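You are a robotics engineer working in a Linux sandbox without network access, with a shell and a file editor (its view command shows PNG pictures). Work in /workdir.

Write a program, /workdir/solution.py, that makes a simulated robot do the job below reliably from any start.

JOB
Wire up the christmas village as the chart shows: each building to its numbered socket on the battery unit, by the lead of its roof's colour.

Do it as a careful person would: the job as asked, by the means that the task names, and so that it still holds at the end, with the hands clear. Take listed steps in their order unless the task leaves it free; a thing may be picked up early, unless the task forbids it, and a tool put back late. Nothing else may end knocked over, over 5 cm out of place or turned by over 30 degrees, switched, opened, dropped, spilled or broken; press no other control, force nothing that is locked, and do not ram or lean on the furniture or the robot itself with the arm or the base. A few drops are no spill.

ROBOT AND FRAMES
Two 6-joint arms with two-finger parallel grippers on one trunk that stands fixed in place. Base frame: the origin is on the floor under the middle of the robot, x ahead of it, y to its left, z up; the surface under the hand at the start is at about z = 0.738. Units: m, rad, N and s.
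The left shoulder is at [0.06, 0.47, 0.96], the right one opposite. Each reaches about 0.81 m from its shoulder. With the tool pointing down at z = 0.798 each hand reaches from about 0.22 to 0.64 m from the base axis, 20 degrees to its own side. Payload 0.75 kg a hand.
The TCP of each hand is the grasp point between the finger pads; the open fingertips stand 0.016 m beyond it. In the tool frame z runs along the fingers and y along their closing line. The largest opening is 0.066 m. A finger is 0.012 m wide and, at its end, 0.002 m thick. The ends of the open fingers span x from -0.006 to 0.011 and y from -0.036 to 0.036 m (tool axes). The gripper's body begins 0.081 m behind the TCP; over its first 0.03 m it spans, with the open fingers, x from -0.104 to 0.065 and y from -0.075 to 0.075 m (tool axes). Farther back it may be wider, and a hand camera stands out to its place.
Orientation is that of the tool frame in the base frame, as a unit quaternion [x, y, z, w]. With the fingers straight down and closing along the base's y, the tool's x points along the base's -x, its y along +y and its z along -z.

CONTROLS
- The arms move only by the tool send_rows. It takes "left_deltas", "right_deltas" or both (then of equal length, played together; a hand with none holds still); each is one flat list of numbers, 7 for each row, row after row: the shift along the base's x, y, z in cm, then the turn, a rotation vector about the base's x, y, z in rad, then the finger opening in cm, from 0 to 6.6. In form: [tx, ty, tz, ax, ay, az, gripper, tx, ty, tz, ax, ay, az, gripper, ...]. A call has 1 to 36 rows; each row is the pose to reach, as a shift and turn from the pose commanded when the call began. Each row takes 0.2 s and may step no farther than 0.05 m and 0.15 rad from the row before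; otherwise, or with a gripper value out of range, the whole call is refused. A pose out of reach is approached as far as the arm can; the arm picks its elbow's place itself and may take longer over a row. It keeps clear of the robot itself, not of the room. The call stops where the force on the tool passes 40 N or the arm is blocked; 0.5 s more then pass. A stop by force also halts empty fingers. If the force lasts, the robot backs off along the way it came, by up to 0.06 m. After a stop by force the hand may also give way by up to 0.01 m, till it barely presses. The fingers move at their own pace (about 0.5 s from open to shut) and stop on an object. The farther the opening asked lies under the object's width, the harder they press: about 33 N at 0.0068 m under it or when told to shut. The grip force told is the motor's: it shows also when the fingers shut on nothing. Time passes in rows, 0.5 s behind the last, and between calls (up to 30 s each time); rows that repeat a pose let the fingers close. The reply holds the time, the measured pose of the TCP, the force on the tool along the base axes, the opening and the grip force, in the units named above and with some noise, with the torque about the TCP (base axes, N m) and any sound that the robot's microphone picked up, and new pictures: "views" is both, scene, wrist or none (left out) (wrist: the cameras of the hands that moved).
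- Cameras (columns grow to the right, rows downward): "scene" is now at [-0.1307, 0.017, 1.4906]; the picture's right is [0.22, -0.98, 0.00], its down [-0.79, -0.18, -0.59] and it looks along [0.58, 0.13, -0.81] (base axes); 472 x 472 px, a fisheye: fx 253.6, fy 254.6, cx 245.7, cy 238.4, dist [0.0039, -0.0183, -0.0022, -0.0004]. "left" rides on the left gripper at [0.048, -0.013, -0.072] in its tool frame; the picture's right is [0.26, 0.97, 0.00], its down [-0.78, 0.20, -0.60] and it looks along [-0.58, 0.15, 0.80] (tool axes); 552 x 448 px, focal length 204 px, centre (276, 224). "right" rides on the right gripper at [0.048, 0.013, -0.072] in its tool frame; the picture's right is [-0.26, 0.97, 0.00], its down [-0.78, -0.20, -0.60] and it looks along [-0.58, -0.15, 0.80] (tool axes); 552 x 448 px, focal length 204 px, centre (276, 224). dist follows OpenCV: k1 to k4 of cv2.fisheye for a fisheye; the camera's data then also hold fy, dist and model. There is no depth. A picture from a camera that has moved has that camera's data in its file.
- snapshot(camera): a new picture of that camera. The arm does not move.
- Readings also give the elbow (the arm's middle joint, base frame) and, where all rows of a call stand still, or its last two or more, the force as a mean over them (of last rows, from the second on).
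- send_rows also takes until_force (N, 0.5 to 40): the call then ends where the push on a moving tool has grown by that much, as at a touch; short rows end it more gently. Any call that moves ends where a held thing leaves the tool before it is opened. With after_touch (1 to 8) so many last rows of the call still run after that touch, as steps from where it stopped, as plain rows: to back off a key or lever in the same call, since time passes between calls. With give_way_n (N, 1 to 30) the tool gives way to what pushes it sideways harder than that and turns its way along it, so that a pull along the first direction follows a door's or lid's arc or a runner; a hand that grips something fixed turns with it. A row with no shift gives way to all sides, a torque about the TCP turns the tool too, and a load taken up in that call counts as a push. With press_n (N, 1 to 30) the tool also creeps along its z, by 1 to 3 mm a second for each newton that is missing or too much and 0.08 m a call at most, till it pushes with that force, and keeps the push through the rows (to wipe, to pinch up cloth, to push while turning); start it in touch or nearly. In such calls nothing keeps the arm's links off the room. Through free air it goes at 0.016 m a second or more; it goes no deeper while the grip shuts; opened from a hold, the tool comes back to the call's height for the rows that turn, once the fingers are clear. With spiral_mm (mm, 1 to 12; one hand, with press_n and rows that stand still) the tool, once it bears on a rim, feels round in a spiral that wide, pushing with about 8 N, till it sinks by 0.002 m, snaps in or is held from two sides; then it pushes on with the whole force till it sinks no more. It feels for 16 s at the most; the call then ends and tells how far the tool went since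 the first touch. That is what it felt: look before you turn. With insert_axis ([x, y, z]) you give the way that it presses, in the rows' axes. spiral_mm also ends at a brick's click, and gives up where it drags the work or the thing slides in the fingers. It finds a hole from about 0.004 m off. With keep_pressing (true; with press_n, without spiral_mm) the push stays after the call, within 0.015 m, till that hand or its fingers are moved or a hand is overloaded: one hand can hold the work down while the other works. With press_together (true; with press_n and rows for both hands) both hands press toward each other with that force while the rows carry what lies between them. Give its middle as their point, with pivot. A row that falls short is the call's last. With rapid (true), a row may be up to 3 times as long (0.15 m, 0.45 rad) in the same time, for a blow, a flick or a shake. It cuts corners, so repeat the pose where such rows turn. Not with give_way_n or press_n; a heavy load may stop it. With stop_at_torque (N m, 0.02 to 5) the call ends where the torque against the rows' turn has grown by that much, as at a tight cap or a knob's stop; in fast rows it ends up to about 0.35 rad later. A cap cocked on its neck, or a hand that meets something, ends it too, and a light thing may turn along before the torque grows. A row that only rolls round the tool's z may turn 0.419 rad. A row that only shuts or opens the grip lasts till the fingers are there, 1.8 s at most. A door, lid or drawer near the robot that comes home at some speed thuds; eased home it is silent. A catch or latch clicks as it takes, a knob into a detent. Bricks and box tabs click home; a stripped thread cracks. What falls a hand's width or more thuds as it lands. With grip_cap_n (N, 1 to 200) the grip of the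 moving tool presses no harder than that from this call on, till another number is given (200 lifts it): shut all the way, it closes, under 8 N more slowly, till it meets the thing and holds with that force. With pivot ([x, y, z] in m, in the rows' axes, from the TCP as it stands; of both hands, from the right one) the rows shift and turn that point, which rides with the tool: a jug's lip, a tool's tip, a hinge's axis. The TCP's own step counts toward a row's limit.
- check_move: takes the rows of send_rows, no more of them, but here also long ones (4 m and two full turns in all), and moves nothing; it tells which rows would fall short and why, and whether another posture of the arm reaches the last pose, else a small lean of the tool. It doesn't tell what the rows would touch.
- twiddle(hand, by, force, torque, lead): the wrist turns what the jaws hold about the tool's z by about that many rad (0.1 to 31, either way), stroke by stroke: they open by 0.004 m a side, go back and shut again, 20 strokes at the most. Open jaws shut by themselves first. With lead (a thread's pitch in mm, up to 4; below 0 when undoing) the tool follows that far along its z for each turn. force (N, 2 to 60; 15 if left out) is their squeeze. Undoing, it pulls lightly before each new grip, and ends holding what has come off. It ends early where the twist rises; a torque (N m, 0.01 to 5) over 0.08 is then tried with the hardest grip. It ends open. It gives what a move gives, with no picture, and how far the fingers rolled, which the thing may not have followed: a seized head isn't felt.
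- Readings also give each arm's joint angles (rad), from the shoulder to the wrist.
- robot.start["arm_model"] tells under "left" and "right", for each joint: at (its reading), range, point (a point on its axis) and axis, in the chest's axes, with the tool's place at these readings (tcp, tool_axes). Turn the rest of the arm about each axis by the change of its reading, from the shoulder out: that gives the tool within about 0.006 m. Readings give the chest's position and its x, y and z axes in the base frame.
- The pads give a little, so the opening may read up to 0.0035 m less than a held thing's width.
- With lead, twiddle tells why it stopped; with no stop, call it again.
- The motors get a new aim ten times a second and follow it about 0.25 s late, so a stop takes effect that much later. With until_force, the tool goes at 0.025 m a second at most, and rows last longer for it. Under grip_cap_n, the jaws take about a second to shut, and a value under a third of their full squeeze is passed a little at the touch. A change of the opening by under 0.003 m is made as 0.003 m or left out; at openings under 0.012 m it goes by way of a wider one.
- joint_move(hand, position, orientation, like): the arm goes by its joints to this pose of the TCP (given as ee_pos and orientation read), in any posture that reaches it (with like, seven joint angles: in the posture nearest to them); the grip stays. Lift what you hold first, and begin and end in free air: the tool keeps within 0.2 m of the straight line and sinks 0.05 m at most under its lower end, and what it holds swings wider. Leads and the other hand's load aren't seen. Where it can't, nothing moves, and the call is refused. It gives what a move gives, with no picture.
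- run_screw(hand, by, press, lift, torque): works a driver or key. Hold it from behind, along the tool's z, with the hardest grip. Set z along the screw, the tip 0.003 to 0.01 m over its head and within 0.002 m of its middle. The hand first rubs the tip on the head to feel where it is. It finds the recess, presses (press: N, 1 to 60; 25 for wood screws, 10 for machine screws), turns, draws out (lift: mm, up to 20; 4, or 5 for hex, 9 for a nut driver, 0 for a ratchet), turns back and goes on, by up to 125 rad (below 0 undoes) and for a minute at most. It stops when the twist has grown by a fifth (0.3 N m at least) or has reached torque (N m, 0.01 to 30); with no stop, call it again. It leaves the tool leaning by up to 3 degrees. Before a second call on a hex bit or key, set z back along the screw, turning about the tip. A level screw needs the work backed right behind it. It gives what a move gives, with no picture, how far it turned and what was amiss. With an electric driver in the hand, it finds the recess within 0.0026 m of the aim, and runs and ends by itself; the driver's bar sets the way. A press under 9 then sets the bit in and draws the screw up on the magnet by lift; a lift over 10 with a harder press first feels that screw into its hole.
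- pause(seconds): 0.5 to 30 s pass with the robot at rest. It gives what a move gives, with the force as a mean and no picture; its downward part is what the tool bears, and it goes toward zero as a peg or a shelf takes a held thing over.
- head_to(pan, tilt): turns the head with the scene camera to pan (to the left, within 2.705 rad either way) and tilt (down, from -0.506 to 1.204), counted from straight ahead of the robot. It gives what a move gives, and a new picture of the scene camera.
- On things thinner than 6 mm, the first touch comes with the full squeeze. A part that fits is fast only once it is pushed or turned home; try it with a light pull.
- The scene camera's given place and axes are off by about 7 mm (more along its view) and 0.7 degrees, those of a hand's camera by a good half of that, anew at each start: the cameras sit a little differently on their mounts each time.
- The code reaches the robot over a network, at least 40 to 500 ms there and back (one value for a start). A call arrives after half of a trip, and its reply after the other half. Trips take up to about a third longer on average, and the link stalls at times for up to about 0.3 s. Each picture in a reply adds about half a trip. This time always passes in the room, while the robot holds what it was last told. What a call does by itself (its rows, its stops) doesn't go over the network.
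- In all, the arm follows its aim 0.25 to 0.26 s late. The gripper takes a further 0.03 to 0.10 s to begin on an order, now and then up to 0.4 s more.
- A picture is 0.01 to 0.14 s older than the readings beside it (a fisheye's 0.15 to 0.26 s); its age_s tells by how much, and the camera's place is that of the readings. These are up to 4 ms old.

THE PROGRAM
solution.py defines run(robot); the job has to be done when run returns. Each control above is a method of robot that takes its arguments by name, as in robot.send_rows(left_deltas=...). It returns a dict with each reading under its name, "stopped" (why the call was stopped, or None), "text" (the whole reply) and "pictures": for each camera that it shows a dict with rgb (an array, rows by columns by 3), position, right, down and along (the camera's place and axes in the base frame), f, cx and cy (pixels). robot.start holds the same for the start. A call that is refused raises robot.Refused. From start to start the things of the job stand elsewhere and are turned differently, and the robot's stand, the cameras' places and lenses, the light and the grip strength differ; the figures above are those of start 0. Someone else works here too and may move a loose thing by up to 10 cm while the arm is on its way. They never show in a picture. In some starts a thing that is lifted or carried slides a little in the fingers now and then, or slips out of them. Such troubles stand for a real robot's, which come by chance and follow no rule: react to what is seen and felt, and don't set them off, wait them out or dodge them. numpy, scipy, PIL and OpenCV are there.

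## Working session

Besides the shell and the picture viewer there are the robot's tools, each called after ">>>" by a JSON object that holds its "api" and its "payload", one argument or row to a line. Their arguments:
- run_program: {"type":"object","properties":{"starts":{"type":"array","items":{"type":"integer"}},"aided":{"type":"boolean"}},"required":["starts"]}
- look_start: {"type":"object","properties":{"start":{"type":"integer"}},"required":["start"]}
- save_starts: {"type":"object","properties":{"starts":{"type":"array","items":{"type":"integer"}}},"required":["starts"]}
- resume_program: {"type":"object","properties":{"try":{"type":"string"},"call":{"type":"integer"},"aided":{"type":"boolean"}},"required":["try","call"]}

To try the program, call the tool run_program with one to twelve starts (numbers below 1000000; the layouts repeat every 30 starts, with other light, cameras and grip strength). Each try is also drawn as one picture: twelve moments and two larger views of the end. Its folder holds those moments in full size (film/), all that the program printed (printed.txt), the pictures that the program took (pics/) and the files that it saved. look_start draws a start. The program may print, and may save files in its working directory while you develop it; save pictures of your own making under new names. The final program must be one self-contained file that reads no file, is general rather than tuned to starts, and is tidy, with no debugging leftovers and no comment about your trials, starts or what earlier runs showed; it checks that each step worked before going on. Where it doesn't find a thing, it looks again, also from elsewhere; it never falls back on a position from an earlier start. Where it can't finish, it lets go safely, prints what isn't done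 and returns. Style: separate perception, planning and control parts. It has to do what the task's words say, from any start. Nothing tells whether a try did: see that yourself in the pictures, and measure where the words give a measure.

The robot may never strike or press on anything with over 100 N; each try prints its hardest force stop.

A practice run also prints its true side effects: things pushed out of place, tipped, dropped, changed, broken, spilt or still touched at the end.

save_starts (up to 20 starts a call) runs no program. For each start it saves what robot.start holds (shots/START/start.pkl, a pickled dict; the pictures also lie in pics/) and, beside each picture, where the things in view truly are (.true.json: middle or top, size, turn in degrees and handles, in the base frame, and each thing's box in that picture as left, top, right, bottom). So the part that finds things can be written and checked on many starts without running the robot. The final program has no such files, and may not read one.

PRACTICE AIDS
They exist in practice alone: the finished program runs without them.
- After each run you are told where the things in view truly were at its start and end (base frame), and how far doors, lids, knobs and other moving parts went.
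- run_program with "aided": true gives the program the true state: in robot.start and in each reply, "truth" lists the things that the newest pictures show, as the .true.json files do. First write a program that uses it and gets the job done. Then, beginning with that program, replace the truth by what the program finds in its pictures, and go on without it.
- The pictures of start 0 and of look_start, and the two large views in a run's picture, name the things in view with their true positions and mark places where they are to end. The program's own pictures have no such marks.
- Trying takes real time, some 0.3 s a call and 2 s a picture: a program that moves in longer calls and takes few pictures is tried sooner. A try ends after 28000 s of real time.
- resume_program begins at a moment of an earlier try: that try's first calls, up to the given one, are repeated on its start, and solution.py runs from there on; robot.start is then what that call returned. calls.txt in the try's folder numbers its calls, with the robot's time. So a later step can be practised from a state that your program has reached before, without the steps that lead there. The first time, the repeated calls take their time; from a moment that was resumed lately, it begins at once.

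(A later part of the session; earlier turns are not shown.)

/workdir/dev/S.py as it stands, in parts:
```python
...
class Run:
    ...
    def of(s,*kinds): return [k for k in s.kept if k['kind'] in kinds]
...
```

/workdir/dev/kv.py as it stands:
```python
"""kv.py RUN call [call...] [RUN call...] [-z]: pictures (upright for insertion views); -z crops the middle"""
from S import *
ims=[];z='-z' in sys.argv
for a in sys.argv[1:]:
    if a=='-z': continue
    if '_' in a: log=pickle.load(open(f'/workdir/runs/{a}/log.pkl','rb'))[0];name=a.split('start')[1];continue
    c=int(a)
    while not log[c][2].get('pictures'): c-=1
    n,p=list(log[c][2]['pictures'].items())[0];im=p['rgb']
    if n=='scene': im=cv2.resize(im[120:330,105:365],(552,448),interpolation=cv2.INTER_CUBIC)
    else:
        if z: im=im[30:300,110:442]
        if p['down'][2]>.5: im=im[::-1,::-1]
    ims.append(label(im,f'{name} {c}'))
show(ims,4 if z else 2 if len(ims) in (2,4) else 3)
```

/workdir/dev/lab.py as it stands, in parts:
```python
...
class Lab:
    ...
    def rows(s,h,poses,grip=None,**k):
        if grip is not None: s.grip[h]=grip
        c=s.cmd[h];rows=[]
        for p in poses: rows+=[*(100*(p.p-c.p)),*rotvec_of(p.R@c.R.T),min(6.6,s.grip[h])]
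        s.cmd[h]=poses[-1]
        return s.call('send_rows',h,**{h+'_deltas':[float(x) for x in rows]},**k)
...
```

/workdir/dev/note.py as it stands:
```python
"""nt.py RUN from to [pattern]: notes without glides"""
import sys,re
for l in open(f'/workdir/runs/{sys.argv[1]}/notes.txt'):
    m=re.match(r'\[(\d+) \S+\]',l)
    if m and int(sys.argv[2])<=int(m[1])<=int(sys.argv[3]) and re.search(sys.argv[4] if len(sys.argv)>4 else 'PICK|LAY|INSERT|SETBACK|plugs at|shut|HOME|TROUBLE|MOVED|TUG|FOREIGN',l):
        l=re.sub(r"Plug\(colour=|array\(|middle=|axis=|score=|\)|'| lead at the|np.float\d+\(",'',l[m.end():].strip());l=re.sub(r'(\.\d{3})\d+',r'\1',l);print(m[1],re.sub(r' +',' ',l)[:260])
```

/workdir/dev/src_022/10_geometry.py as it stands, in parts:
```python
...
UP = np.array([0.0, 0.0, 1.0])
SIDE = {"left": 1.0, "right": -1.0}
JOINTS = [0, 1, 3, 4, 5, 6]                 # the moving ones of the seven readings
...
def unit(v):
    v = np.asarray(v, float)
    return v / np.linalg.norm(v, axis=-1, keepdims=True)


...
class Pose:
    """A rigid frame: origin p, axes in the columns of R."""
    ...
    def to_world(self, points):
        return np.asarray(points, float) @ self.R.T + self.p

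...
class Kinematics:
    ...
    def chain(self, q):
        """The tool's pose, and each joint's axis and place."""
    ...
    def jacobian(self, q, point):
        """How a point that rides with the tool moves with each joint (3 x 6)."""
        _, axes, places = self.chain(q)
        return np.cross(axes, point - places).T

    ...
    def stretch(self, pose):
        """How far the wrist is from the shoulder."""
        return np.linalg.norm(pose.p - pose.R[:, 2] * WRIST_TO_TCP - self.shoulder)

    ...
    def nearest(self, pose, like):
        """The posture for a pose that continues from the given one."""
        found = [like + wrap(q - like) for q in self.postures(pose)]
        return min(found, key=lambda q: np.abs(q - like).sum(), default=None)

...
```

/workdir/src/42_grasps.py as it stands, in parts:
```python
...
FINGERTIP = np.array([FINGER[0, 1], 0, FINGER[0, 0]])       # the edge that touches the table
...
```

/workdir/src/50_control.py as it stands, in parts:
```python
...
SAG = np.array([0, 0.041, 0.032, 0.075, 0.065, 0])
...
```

View /workdir/dev/v/a.png

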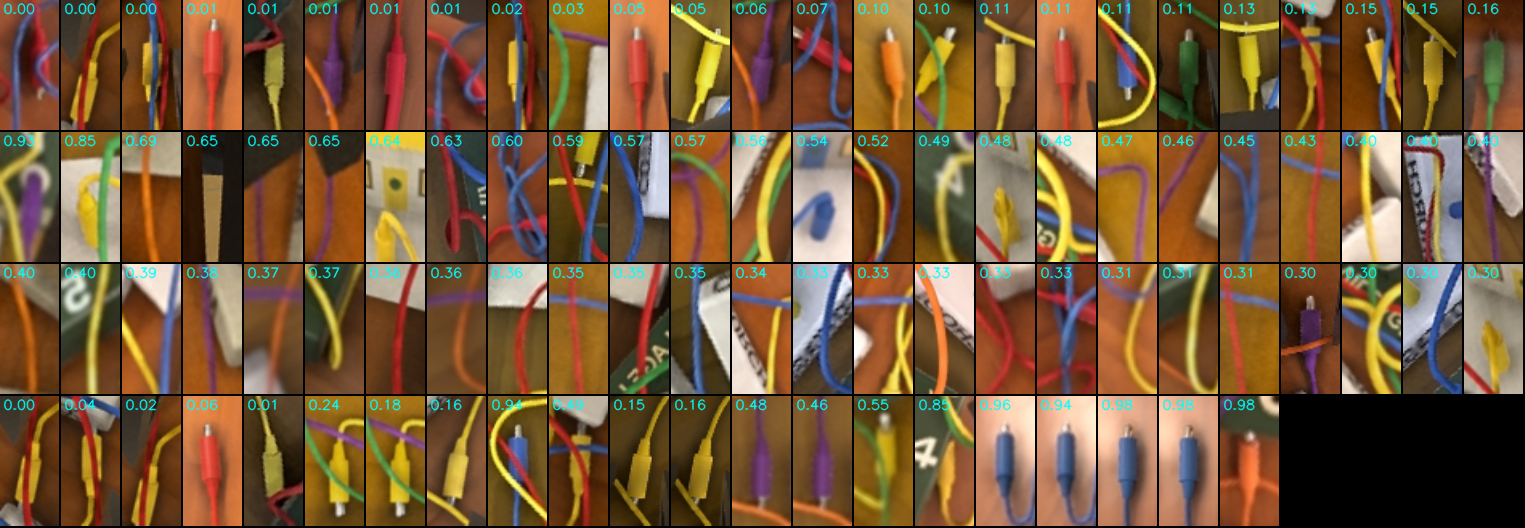

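```bash
cd /workdir/dev && cat > t.py <<'E'
import pickle,numpy as np
np.set_printoptions(linewidth=200,suppress=True,precision=2)
names,X,Y,Wt=pickle.load(open('/tmp/X.pkl','rb'));lo=Wt==6
for i,n in enumerate(names): print(f'{n:10}',np.percentile(X[Y,i],[.5,2,10,50]),np.percentile(X[lo,i],[0,5,25,50]),np.percentile(X[~Y&(X[:,0]>.3)&(X[:,4]>.4)&(X[:,6]>.55),i],[10,50,75,90,98]))
def ev(d):
    s=np.prod([np.interp(X[:,names.index(n)],(a,b),(f,1)) for n,(a,b,f) in d.items()],0)
    return s
def loss(d):
    s=ev(d);return sum(((s<t)&Y)@Wt*w+((s>t)&~Y).sum() for t,w in ((.1,8),(.15,6),(.2,4),(.3,2),(.4,1),(.5,.5)))
def rep(d):
    s=ev(d);print({k:tuple(round(float(x),2) for x in v) for k,v in d.items()},loss(d));print('   ',[(t,int((s[Y]<t).sum()),int((s[lo]<t).sum()),int((s[~Y]>t).sum())) for t in (.1,.2,.3,.4,.5,.6)],lo.sum())
rng=np.random.default_rng(0)
def opt(d,n=1500):
    b=loss(d)
    for _ in range(n):
        k=rng.choice(list(d));v=np.array(d[k]);v[:2]+=rng.normal(0,.15,2)*(v[1]-v[0])
        if v[1]-v[0]<1.5*X[Y,names.index(k)].std(): continue
        e={**d,k:v};l=loss(e)
        if l<=b: d,b=e,l
    return d
d=opt(dict(fit=(.2,.45,0),bare=(.2,.65,.1),strong=(.4,.75,0)));rep(d)
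for _ in range(4):
    d=opt(min((opt({**d,n:(*np.percentile(X[Y,i],[.2,8]),.2)},250) for i,n in enumerate(names) if n not in d),key=loss));rep(d)
E
time python3 t.py
```

```text
fit        [0.26 0.33 0.42 0.55] [0.19 0.32 0.42 0.49] [0.31 0.35 0.39 0.42 0.47]
plain      [-0.13  0.35  0.65  0.85] [-0.19  0.09  0.43  0.59] [-1.48  0.11  0.42  0.65  0.83]
sleeve     [0.25 0.4  0.64 0.87] [0.09 0.37 0.6  0.72] [-1.3   0.28  0.62  0.82  0.91]
rare       [0.17 0.2  0.3  0.52] [0.14 0.16 0.19 0.24] [0.08 0.17 0.27 0.44 0.6 ]
bare       [0.27 0.46 0.78 0.92] [0.3  0.64 0.89 0.93] [0.45 0.61 0.88 0.95 0.98]
proud      [0.17 0.23 0.42 0.7 ] [0.2  0.3  0.53 0.69] [0.05 0.24 0.38 0.58 0.81]
strong     [0.56 0.64 0.79 0.98] [0.73 0.75 0.9  0.97] [0.56 0.69 0.85 0.93 1.16]
plainabs   [-0.46 -0.29 -0.16 -0.08] [-0.25 -0.21 -0.17 -0.12] [-0.35 -0.08 -0.03 -0.01 -0.01]
plain80    [-0.88 -0.54 -0.22 -0.12] [-0.3  -0.28 -0.21 -0.16] [-0.5  -0.12 -0.05 -0.02 -0.01]
flank      [0.26 0.33 0.44 0.68] [0.19 0.24 0.31 0.35] [0.01 0.14 0.27 0.59 0.85]
sleeveabs  [-0.44 -0.34 -0.2  -0.09] [-0.23 -0.2  -0.13 -0.1 ] [-0.35 -0.09 -0.04 -0.02 -0.01]
hue        [-0.25 -0.16 -0.12 -0.05] [-0.19 -0.15 -0.12 -0.06] [-0.25 -0.11 -0.04 -0.02 -0.01]
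huespread  [-1.14 -0.13 -0.05 -0.02] [-0.09 -0.03 -0.02 -0.01] [-0.24 -0.02 -0.01 -0.01 -0.01]
bright     [0.51 0.6  0.72 0.89] [0.51 0.68 0.86 0.94] [0.38 0.56 0.81 1.   1.19]
shine      [0.26 0.4  0.67 0.98] [0.32 0.43 0.87 0.99] [0.26 0.45 0.71 0.95 1.06]
rough      [0.05 0.07 0.1  0.18] [0.1  0.11 0.14 0.17] [0.02 0.09 0.16 0.23 0.38]
neck       [0.25 0.31 0.43 0.7 ] [0.14 0.25 0.32 0.35] [0.03 0.17 0.36 0.71 1.04]
rare3      [0.14 0.15 0.25 0.46] [0.11 0.13 0.16 0.21] [0.03 0.1  0.17 0.3  0.54]
lift       [-0.33 -0.2  -0.01  0.24] [-0.25  0.05  0.22  0.29] [-0.27 -0.07  0.11  0.47  0.73]
full       [0.01 0.16 0.39 0.62] [-0.01  0.13  0.31  0.43] [-0.01  0.15  0.28  0.43  0.69]
fullabs    [-0.95 -0.44 -0.27 -0.16] [-0.47 -0.4  -0.26 -0.2 ] [-0.51 -0.11 -0.05 -0.02 -0.02]
fullhue    [-2.56 -0.24 -0.13 -0.03] [-0.15 -0.05 -0.04 -0.03] [-0.35 -0.02 -0.02 -0.01 -0.01]
pinend     [0.1  0.18 0.4  0.71] [0.27 0.39 0.58 0.69] [0.03 0.4  0.84 1.06 1.37]
{'fit': (0.27, 0.53, 0.0), 'bare': (0.03, 0.79, 0.1), 'strong': (0.46, 0.87, 0.0)} 2487.5
    [(0.1, 19, 4, 326), (0.2, 38, 5, 158), (0.3, 58, 6, 89), (0.4, 92, 12, 44), (0.5, 142, 16, 17), (0.6, 211, 26, 10)] 80
{'fit': (0.27, 0.4, 0.0), 'bare': (0.18, 0.87, 0.1), 'strong': (0.48, 0.79, 0.0), 'flank': (0.2, 0.42, 0.2)} 1875.5
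    [(0.1, 17, 4, 251), (0.2, 28, 4, 67), (0.3, 44, 8, 33), (0.4, 65, 15, 22), (0.5, 92, 22, 12), (0.6, 119, 27, 10)] 80
{'fit': (0.15, 0.43, 0.0), 'bare': (0.06, 0.82, 0.1), 'strong': (0.47, 0.81, 0.0), 'flank': (0.2, 0.42, 0.2), 'proud': (0.04, 0.38, 0.2)} 1574.25
    [(0.1, 8, 1, 254), (0.2, 18, 4, 82), (0.3, 39, 8, 40), (0.4, 64, 16, 23), (0.5, 93, 22, 11), (0.6, 130, 28, 4)] 80
{'fit': (0.08, 0.4, 0.0), 'bare': (0.06, 0.82, 0.1), 'strong': (0.48, 0.81, 0.0), 'flank': (0.2, 0.42, 0.2), 'proud': (0.04, 0.38, 0.2), 'plainabs': (-0.6, -0.21, 0.2)} 1458.75
    [(0.1, 7, 0, 281), (0.2, 18, 3, 88), (0.3, 42, 8, 50), (0.4, 63, 14, 27), (0.5, 95, 20, 16), (0.6, 128, 26, 4)] 80
{'fit': (-0.17, 0.44, 0.0), 'bare': (0.07, 0.78, 0.1), 'strong': (0.46, 0.77, 0.0), 'flank': (0.2, 0.42, 0.2), 'proud': (0.04, 0.38, 0.2), 'plainabs': (-0.6, -0.21, 0.2), 'bright': (0.26, 0.67, 0.2)} 1353.0
    [(0.1, 7, 0, 263), (0.2, 20, 2, 95), (0.3, 33, 7, 50), (0.4, 61, 13, 29), (0.5, 86, 18, 19), (0.6, 118, 26, 9)] 80
real	0m36.829s
user	1m5.425s
sys	0m7.583s
```

```bash
cd /workdir/dev && python3 note.py 024_start43 165 203 'TRIAL|press|hole|held|shut|INSERT' ; python3 note.py 024_start44 600 636 'TRIAL|press|hole|held|shut|INSERT'; python3 note.py 024_start40 588 626
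```

```text
172 shut 0.01 25.1 [-2.9 1.9 1.1]
174 held [ 1.4 0.1 10. ] 47.8 0.33
174 INSERT purple battery unit [0.503 0.07 0.768] 28 1.021
177 held [ 1.4 -0.6 10. ] 47.8 0.35
177 hole [0.3 0.2 0. ] [503.3 70.2 768.9]
179 held [ 1.3 -0.6 10. ] 47.8 0.34
179 hole [-0.3 0.2 0. ] [503. 70.4 769. ]
181 held [ 1.3 1.4 10. ] 47.8 0.36
181 hole [0.6 0.2 0. ] [502.1 70. 770. ]
188 TRIAL {"variant": 2, "ok": true, "tilt": [0], "trace": [[0.0, -0.7, 2.9, 0.87], [0.2, -1.2, -1.0, 1.69], [0.6, -1.0, -1.4, 2.88], [1.3, -0.5, -1.5, 2.49], [0.3, 1.0, -4.2, 6.31]]}
190 press 8 [-0.2 1. -4.4] [0.56, 1.86, 10.04] [0]
191 press 11 [-0.5 1. -5.2] [3.12, 2.79, 12.97] [1]
192 press 14 [-0.6 1. -5.7] [3.63, 4.39, 14.88] [1]
193 press 17 [-0.9 0.8 -6.4] [3.25, 5.37, 17.03] [1]
194 press 20 [-2.1 1. -8.1] [3.41, 5.73, 19.18] [5]
195 press 23 [-2.2 0.7 -8.5] [4.44, 5.99, 21.56] [5]
196 press 26 [ -4.3 0.7 -13.8] [6.79, 8.53, 21.92] [5]
197 press 29 [ -4.4 0.7 -13.8] [7.44, 9.26, 26.31] [5]
198 press 29 [ -4.3 0.7 -13.8] [6.84, 9.29, 26.19] [5]
203 TROUBLE stopped in row 9 (right hand: the held thing left the tool; the commanded pose is now the measured one [0.2, 2.4, -0.1]
203 RECOVERY FAILED the right arm did not arrive: stopped in row 9 (right hand: the held thing left the tool; the commanded pose is now the measured one
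604 shut 0.010 32.7 [ 0.2 2.2 -0.2]
606 held [ 1.4 0.9 10. ] 47.4 0.34
606 INSERT green building [0.611 0.049 0.752] -24 2.177
609 held [ 1.3 0.7 10. ] 47.4 0.33
609 hole [ 0.2 -0.4 0. ] [611.7 48.8 752.3]
611 held [1.3 0.4 9.9] 47.4 0.33
611 hole [-0.1 0.2 0. ] [611.2 49.1 752.7]
613 held [ 1.3 0.8 10. ] 47.4 0.34
613 hole [-0.3 -0. 0. ] [611.5 48.9 752.3]
621 TRIAL {"variant": 2, "ok": true, "tilt": [1], "trace": [[-1.2, -0.3, 0.7, 1.17], [-0.3, -0.2, 0.1, 1.55], [-0.2, -0.6, -0.4, 5.43], [-1.6, 1.0, -3.6, 8.96]]}
623 press 8 [-2.1 1.3 -3.5] [3.35, -3.53, 11.03] [1]
624 press 11 [-2.4 1.4 -3.5] [5.39, -4.99, 11.32] [0]
625 press 14 [-4.8 1.7 -5.1] [4.27, -4.02, 16.12] [6]
626 press 17 [-5.6 2. -6.1] [5.69, -5.24, 17.59] [9]
627 press 20 [-7.7 2.1 -8. ] [6.83, -6.52, 18.16] [12]
628 press 23 [-11.3 3.3 -12.8] [6.65, -6.22, 20.44] [12]
629 press 26 [-12.5 3.9 -12.6] [5.13, -4.17, 27.04] [11]
630 press 29 [-13.6 4.2 -12.4] [8.06, -7.77, 27.45] [11]
631 press 29 [-14.1 4.9 -12.5] [11.04, -9.4, 25.5] [12]
595 plugs at [0.497 0.292] [(yellow, 0.67]
595 PICK left yellow, [0.503, 0.288 , 0.74 ], [-0.817, -0.575, 0. ], 0.0 [66. 0. 0.] 0.0
606 shut 0.010 32.9 [ 2. -1.5 3.2]
608 LAY left yellow, [0.419, 0.287, 0.74 ], [-0.5 , -0.866, 0. ], 1.0
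621 plugs at [0.419 0.287] [(red, 0.95, (yellow, 0.68]
621 PICK left yellow, [0.430, 0.288, 0.74 ], [-0.646, -0.762, 0. ], 0.0 [48. 13. 0.] 2.990
```

```bash
cd /workdir/dev && python3 - <<'E'
import sys;sys.path.insert(0,'.')
from S import *
for n,a,b,c,th in (('024_start43',186,204,'purple','battery'),('024_start44',620,636,'green','school')):
    R=Run(n)
    for i in range(a,b):
        r=R.log[i][2];print(i,r.get('heard'),[(t['centre'],t['tilt']) for t in r.get('truth') or [] if t['name']==c+' plug'],[(t['centre'],t['yaw']) for t in r.get('truth') or [] if th in t['name']],r.get('right_grip_width'))
E
grep -h HOME ../runs/024_*/notes.txt | python3 -c "
import sys,re,numpy as np
A=np.array([[float(x) for x in re.findall(r'-?\d+\.?\d*',l.split('True')[1])[:4]] for l in sys.stdin if 'True' in l]);print(np.percentile(A,[0,5,25,50,75,95,100],0).T)"
python3 kv.py -z 024_start43 181 189 200 202 024_start44 613 622 633 024_start40 595 602 608 621 626
```

```text
186 None [([0.5, 0.074, 0.792], 0)] [([0.489, 0.094, 0.752], -74.0)] 0.01
187 None [([0.5, 0.075, 0.792], 0)] [([0.489, 0.094, 0.752], -74.0)] 0.01
188 None [([0.499, 0.076, 0.79], 0)] [([0.489, 0.094, 0.752], -74.0)] 0.01
189 None [([0.499, 0.076, 0.79], 0)] [([0.489, 0.094, 0.752], -74.0)] None
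190 None [([0.499, 0.076, 0.79], 0)] [([0.489, 0.094, 0.752], -74.0)] 0.01
191 None [([0.499, 0.076, 0.789], 1)] [([0.489, 0.094, 0.752], -74.0)] 0.01
192 None [([0.498, 0.076, 0.788], 1)] [([0.489, 0.094, 0.752], -74.0)] 0.01
193 None [([0.498, 0.076, 0.788], 1)] [([0.489, 0.094, 0.752], -74.0)] 0.01
194 None [([0.497, 0.075, 0.787], 5)] [([0.489, 0.094, 0.752], -74.0)] 0.01
195 None [([0.497, 0.075, 0.787], 5)] [([0.489, 0.094, 0.752], -74.0)] 0.01
196 None [([0.497, 0.075, 0.786], 5)] [([0.489, 0.094, 0.752], -74.0)] 0.0104
197 None [([0.497, 0.075, 0.786], 5)] [([0.489, 0.094, 0.752], -74.0)] 0.0104
198 None [([0.497, 0.075, 0.786], 5)] [([0.489, 0.094, 0.752], -74.0)] 0.0104
199 None [([0.497, 0.075, 0.786], 5)] [([0.489, 0.094, 0.752], -74.0)] 0.0104
200 None [([0.497, 0.075, 0.786], 5)] [([0.489, 0.094, 0.752], -74.0)] None
201 None [([0.497, 0.075, 0.786], 5)] [([0.489, 0.094, 0.752], -74.0)] 0.0104
202 None [([0.491, 0.069, 0.786], 4)] [([0.484, 0.086, 0.752], -77.0)] 0.0104
203 None [([0.471, 0.045, 0.787], 4)] [([0.462, 0.065, 0.752], -78.0)] 0.0
620 None [([0.606, 0.05, 0.771], 1)] [([0.644, 0.048, 0.786], -96.0)] 0.0242
621 None [([0.605, 0.052, 0.768], 1)] [([0.644, 0.048, 0.786], -96.0)] 0.0242
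622 None [([0.605, 0.052, 0.768], 1)] [([0.644, 0.048, 0.786], -96.0)] None
623 None [([0.605, 0.052, 0.768], 1)] [([0.644, 0.048, 0.786], -96.0)] 0.0242
624 None [([0.605, 0.052, 0.768], 0)] [([0.644, 0.048, 0.786], -96.0)] 0.0242
625 None [([0.603, 0.053, 0.767], 6)] [([0.644, 0.048, 0.786], -96.0)] 0.0242
626 None [([0.602, 0.053, 0.766], 9)] [([0.644, 0.048, 0.786], -96.0)] 0.0242
627 None [([0.601, 0.053, 0.766], 12)] [([0.644, 0.048, 0.786], -96.0)] 0.0242
628 None [([0.601, 0.054, 0.766], 12)] [([0.644, 0.048, 0.786], -96.0)] 0.0242
629 None [([0.6, 0.055, 0.766], 11)] [([0.643, 0.049, 0.786], -96.0)] 0.0242
630 None [([0.599, 0.055, 0.766], 11)] [([0.643, 0.05, 0.786], -96.0)] 0.0242
631 None [([0.599, 0.056, 0.766], 12)] [([0.642, 0.05, 0.786], -96.0)] 0.0242
632 None [([0.599, 0.056, 0.766], 11)] [([0.642, 0.05, 0.786], -96.0)] 0.0242
633 None [([0.599, 0.056, 0.766], 11)] [([0.642, 0.05, 0.786], -96.0)] None
634 None [([0.599, 0.056, 0.766], 11)] [([0.642, 0.05, 0.786], -96.0)] 0.0242
635 None [([0.598, 0.059, 0.805], 2)] [([0.631, 0.056, 0.786], -97.0)] 0.0242
[[  8.    11.    14.    17.    17.    20.    23.  ]
 [ -6.    -3.87  -2.35  -1.5   -0.8    0.27   2.8 ]
 [ -1.6   -0.97  -0.4    0.1    0.6    1.27   1.8 ]
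 [-14.3  -11.    -9.95  -9.5   -8.95  -8.3   -7.  ]]
```

View /workdir/dev/v/a.png

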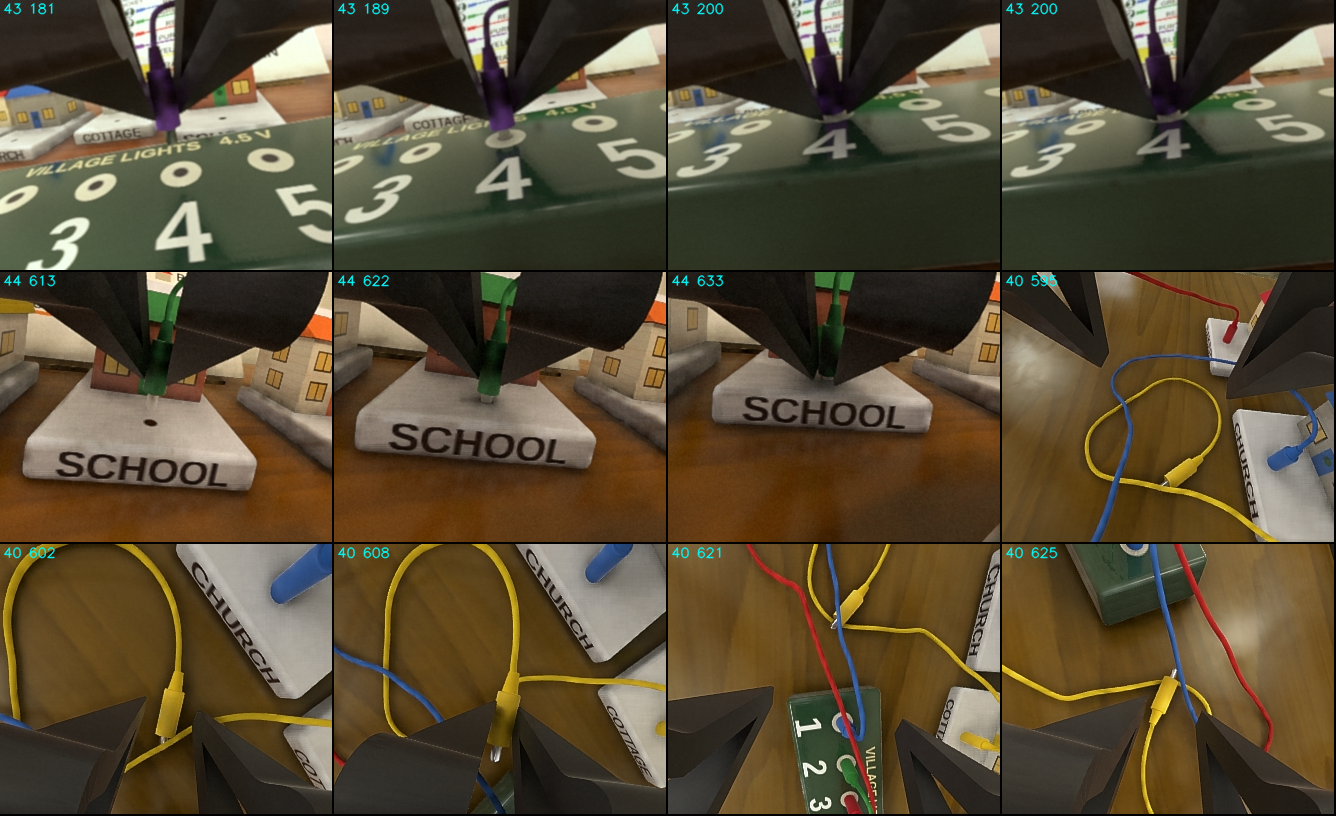

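```bash
cd /workdir/dev && cat > push.py <<'E'
from S import *
import re
out=[]
for d in sorted(glob.glob(f'/workdir/runs/{sys.argv[1]}_*')):
    R=Run(d)
    for k0,k1 in [(max((k for k in R.of('entered') if k['call']<h['call']),key=lambda k:k['call']),h) for h in R.of('home')]:
        h=k1['hand'];kin=R.kin[h];rows=[]
        for i in range(k0['call']-1,k1['call']-1):
            r=R.log[i][2]
            if h+'_mean force' not in r: continue
            q=np.array(r[h+'_joint angles'])[JOINTS];aim=Pose(*R.log[i+1][2]['_aim'][h]);qa=kin.nearest(aim,q)
            if qa is None: continue
            tool,axes,pl=kin.chain(q);F=np.array(r[h+'_mean force']);T=np.array(r[h+'_torque'])
            tau=-(F@kin.jacobian(q,tool.p)+axes@T);lev=kin.jacobian(q,tool.p-.1*tool.R[:,2])[2]
            rad=unit((tool.p-kin.shoulder)*[1,1,0]);t=[t for t in r.get('truth') or [] if t['name']==k1['held'].colour+' plug' and np.linalg.norm(t['centre']-k1['hole'])<.04]
            rows.append(dict(lead=qa-q-SAG*lev,tau=tau,Fr=F@rad,Ft=F@np.cross(UP,rad),Fz=F[2],p=tool.to_world(FINGERTIP),snap='snap' in str(r.get('heard')),tilt=t[0]['tilt'] if t else -1,q=q,lev=lev,grip=r[h+'_finger_force']))
        out.append(dict(run=d[-2:],call=k1['call'],h=h,rows=rows,reach=np.linalg.norm((tool.p-kin.shoulder)[:2]),rad=rad,stretch=kin.stretch(tool),kin=kin))
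pickle.dump(out,open('/tmp/push.pkl','wb'))
E
python3 push.py 024; cat > t.py <<'E'
from S import *
P=pickle.load(open('/tmp/push.pkl','rb'));np.set_printoptions(precision=4)
for run in sorted({p['run'] for p in P}):
  for h in SIDE:
    S_=[[r for r in p['rows'] if not r['snap']] for p in P if p['run']==run and p['h']==h];S_=[s for s in S_ if len(s)>1]
    L=np.vstack([[r['lead']-np.mean([x['lead'] for x in s],0) for r in s] for s in S_]);T=np.vstack([[r['tau']-np.mean([x['tau'] for x in s],0) for r in s] for s in S_])
    if h=='left':print(run,h,(L*L).sum(0)/(L*T).sum(0),round(np.mean([r['grip'] for s in S_ for r in s])))
np.set_printoptions(precision=2)
for lo,hi in ((0,.42),(.42,.47),(.47,.52),(.52,.55),(.55,.57),(.57,.61)):
    Q=[p for p in P if lo<p['stretch']<=hi];s=f'{hi} n={len(Q)}'
    for a,b in ((8,12),(12,16),(16,20),(20,30)):
        A=np.array([[r['Fr'],r['Ft'],1e3*(r['p']-p['rows'][0]['p'])@p['rad']] for p in Q for r in p['rows'][1:] if a<r['Fz']<=b and not r['snap']])
        if len(A): s+=f' | {b}: Fr {A[:,0].mean():.1f}±{A[:,0].std():.1f} dr {A[:,2].mean():.1f}±{A[:,2].std():.1f}'
    print(s)
E
python3 t.py
```

```text
36 left [ 0.0243  0.0043  0.0046  0.0395  0.015  -0.2503] 33
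37 left [-0.093   0.0039  0.0039  0.0208  0.0222  0.8226] 29
38 left [0.0122 0.0042 0.0061 0.0318 0.0144 0.6774] 28
39 left [ 0.017   0.0045  0.0051  0.021   0.0152 -2.4308] 30
40 left [0.0257 0.0046 0.0053 0.0601 0.012  1.2047] 33
41 left [ 0.0052  0.0043  0.0045  0.0262  0.0141 -0.2854] 27
42 left [0.1113 0.0042 0.0046 0.0253 0.0119 0.9846] 24
43 left [ 0.0187  0.0048  0.0039  0.0252  0.0119 -0.275 ] 25
44 left [0.0136 0.0048 0.005  0.042  0.0118 1.4334] 33
45 left [  0.0133   0.0046   0.0063   0.0175   0.0284 -13.7415] 31
0.42 n=20 | 12: Fr 3.2±2.2 dr -0.1±0.5 | 16: Fr 2.1±2.6 dr -0.0±0.6 | 20: Fr 0.7±1.8 dr 0.3±0.4 | 30: Fr -1.7±2.2 dr 0.1±0.3
0.47 n=33 | 12: Fr 2.3±1.8 dr -0.0±0.3 | 16: Fr 1.1±2.1 dr -0.0±0.4 | 20: Fr -0.8±1.6 dr -0.0±0.3 | 30: Fr -1.3±0.4 dr 0.3±0.7
0.52 n=24 | 12: Fr 1.4±1.9 dr -0.0±0.2 | 16: Fr -0.5±1.5 dr 0.1±0.3 | 20: Fr -0.6±1.7 dr 0.1±0.3 | 30: Fr -0.8±0.5 dr 0.2±0.1
0.55 n=18 | 12: Fr 3.0±2.6 dr -0.1±0.6 | 16: Fr 1.0±2.7 dr 0.0±0.6 | 20: Fr 2.3±3.5 dr -0.6±1.7 | 30: Fr 4.7±6.9 dr -7.4±4.1
0.57 n=13 | 12: Fr 1.0±1.6 dr -0.0±0.3 | 16: Fr 2.3±1.7 dr -0.1±0.3 | 20: Fr 2.5±3.8 dr -0.4±0.8 | 30: Fr 10.4±1.8 dr -3.3±0.9
0.61 n=2 | 12: Fr 1.9±1.4 dr -0.3±0.2 | 16: Fr 5.0±0.0 dr -0.7±0.0 | 20: Fr 1.0±0.0 dr -0.2±0.0
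```

```bash
cd /workdir/dev && cat > t.py <<'E'
from S import *
P=pickle.load(open('/tmp/push.pkl','rb'))
for p in P:
    if (p['run'],p['call']) in (('43',200),('44',633)):
        print(p['run'],p['reach'],p['stretch'],np.degrees(p['rows'][0]['q']))
        for r in p['rows']: print('  ',np.round(r['lead']*1e3),r['tau'],np.round((r['q']-p['rows'][0]['q'])*1e3),round(r['Fr'],1),round(r['Ft'],1),r['Fz'],r['tilt'])
for j in (0,1,2,3,4):
  print('joint',j,end=' ')
  for run in sorted({p['run'] for p in P}):
    for h in SIDE:
        A=np.array([[r['lead'][j],r['tau'][j]] for p in P if p['run']==run and p['h']==h for r in p['rows'] if not r['snap']]);print(round(1e3*A[:,0]@A[:,0]/(A[:,0]@A[:,1]),1),end=' ' if h=='left' else ' | ')
  print()
E
python3 t.py
```

```text
43 0.6877554762489921 0.559548555977153 [ 57.01  59.01  56.78 -47.5   28.59  64.97]
   [-4. 23. 16. 15.  7. -8.] [-0.73  4.71  3.11  0.39  0.85 -0.02] [0. 0. 0. 0. 0. 0.] 2.0 1.0 6.31 0
   [ 0. 40. 19. 14. 13. -2.] [-0.54  7.31  4.62  0.66  1.07 -0.03] [ 0.  0.  2. -4.  0.  2.] 1.8 0.7 10.04 0
   [ 0. 48. 25. 21. 19. -5.] [0.4  9.84 6.52 1.13 1.43 0.01] [  0.   1.   4. -12.  -2.   7.] 4.1 -0.7 12.97 1
   [ 0. 57. 32. 17. 21. -0.] [ 0.01 11.47  7.77  1.27  1.84 -0.03] [  0.   1.   4. -14.  -2.   7.] 5.7 -0.1 14.88 1
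   [-3. 62. 42. 23. 18. -2.] [-0.59 12.94  8.67  1.38  2.05 -0.01] [  3.   5.   0. -19.   5.   9.] 6.2 0.8 17.03 1
   [-2. 72. 44. 23. 21.  0.] [-0.7  14.48  9.62  1.57  2.26  0.01] [  5.   8.  -1. -21.  12.   9.] 6.6 0.9 19.18 5
   [-2. 84. 50. 26. 27.  7.] [-0.24 16.37 10.9   1.79  2.48 -0.06] [  7.   8.  -3. -23.  16.   2.] 7.5 0.3 21.56 5
   [-3. 83. 54. 32. 28. -4.] [-0.03 17.13 11.85  1.86  2.83 -0.14] [ 10.  17.  -3. -28.  23.   7.] 10.9 0.0 21.92 5
   [  0. 101.  61.  32.  35.  -0.] [-0.02 20.45 13.99  2.15  3.32 -0.24] [ 10.  17.  -5. -30.  25.   7.] 11.9 -0.0 26.31 5
   [-2. 99. 62. 30. 32.  2.] [-0.31 20.28 13.82  2.14  3.27 -0.22] [ 12.  19.  -8. -30.  30.   4.] 11.5 0.5 26.19 5
44 0.6653782037427357 0.5398849315557869 [ 39.3   57.7   63.43 -39.19  19.88  50.48]
   [ 2. 26.  8.  4. 11.  2.] [-0.13  6.07  3.55  0.35  0.79  0.01] [0. 0. 0. 0. 0. 0.] 0.3 -0.3 8.96 1
   [  0.  41.  18.  32.  17. -20.] [-0.6   8.45  5.84  0.52  1.71 -0.02] [  0.  -2.   3. -25.   0.  20.] 4.8 -0.9 11.03 1
   [ 0. 48. 22. 16. 25. -7.] [-0.65  9.29  6.88  0.59  2.21 -0.04] [  0.  -2.   7. -33.  -3.  27.] 7.3 -0.9 11.32 0
   [-2. 59. 22. 17. 30. -8.] [-0.58 12.22  8.28  0.84  2.38  0.05] [  2.  -5.  17. -40.  -5.  34.] 5.8 -0.8 16.12 6
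   [ 0. 67. 32. 18. 33. -3.] [-0.67 13.57  9.43  0.88  2.75 -0.01] [  2.  -7.  22. -47.  -5.  37.] 7.7 -0.9 17.59 9
   [-3. 73. 38. 26. 29. -9.] [-0.93 14.19 10.07  0.94  2.97 -0.02] [  5.  -7.  26. -60.   4.  46.] 9.3 -1.3 18.16 12
   [-4. 78. 40. 21. 32. -1.] [-0.8  15.67 10.85  1.07  3.04 -0.03] [  9.  -3.  33. -66.  13.  46.] 9.0 -1.2 20.44 12
   [-3. 92. 54. 26. 30. -8.] [-0.32 19.68 12.71  1.33  3.21 -0.08] [ 12.  -5.  31. -75.  28.  54.] 6.6 -0.4 27.04 11
   [ -4.  98.  55.  34.  37. -11.] [-1.15 20.76 14.19  1.42  3.89 -0.12] [ 16.  -5.  33. -89.  39.  65.] 11.1 -1.6 27.45 11
   [-1. 98. 59. 19. 38.  5.] [-0.87 20.1  14.45  1.54  4.08 -0.09] [ 17.  -5.  31. -87.  47.  60.] 14.5 -1.2 25.5 12
joint 0 11.8 3.9 | 12.6 7.9 | 5.8 8.6 | 12.1 6.5 | 19.1 15.8 | 4.7 12.2 | 16.4 5.0 | 9.5 6.0 | 6.5 5.4 | 6.6 6.0 | 
joint 1 4.9 4.6 | 4.6 5.0 | 4.9 4.9 | 4.9 5.0 | 4.5 5.0 | 4.7 4.9 | 4.9 4.9 | 4.8 5.0 | 4.9 4.7 | 4.7 4.8 | 
joint 2 4.4 4.8 | 4.5 4.6 | 4.3 4.4 | 4.5 4.7 | 5.2 4.9 | 5.0 4.8 | 4.6 4.5 | 5.2 4.5 | 3.9 4.5 | 5.4 4.6 | 
joint 3 17.9 15.3 | 16.4 15.1 | 16.4 15.1 | 15.1 18.0 | 16.3 13.4 | 16.8 16.5 | 15.7 16.1 | 16.2 15.7 | 18.8 15.4 | 15.2 17.1 | 
joint 4 13.6 11.8 | 11.5 13.7 | 13.2 12.1 | 12.9 12.1 | 12.2 11.6 | 11.5 13.5 | 11.5 14.9 | 12.3 10.5 | 11.1 11.2 | 19.4 12.9 | 
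```

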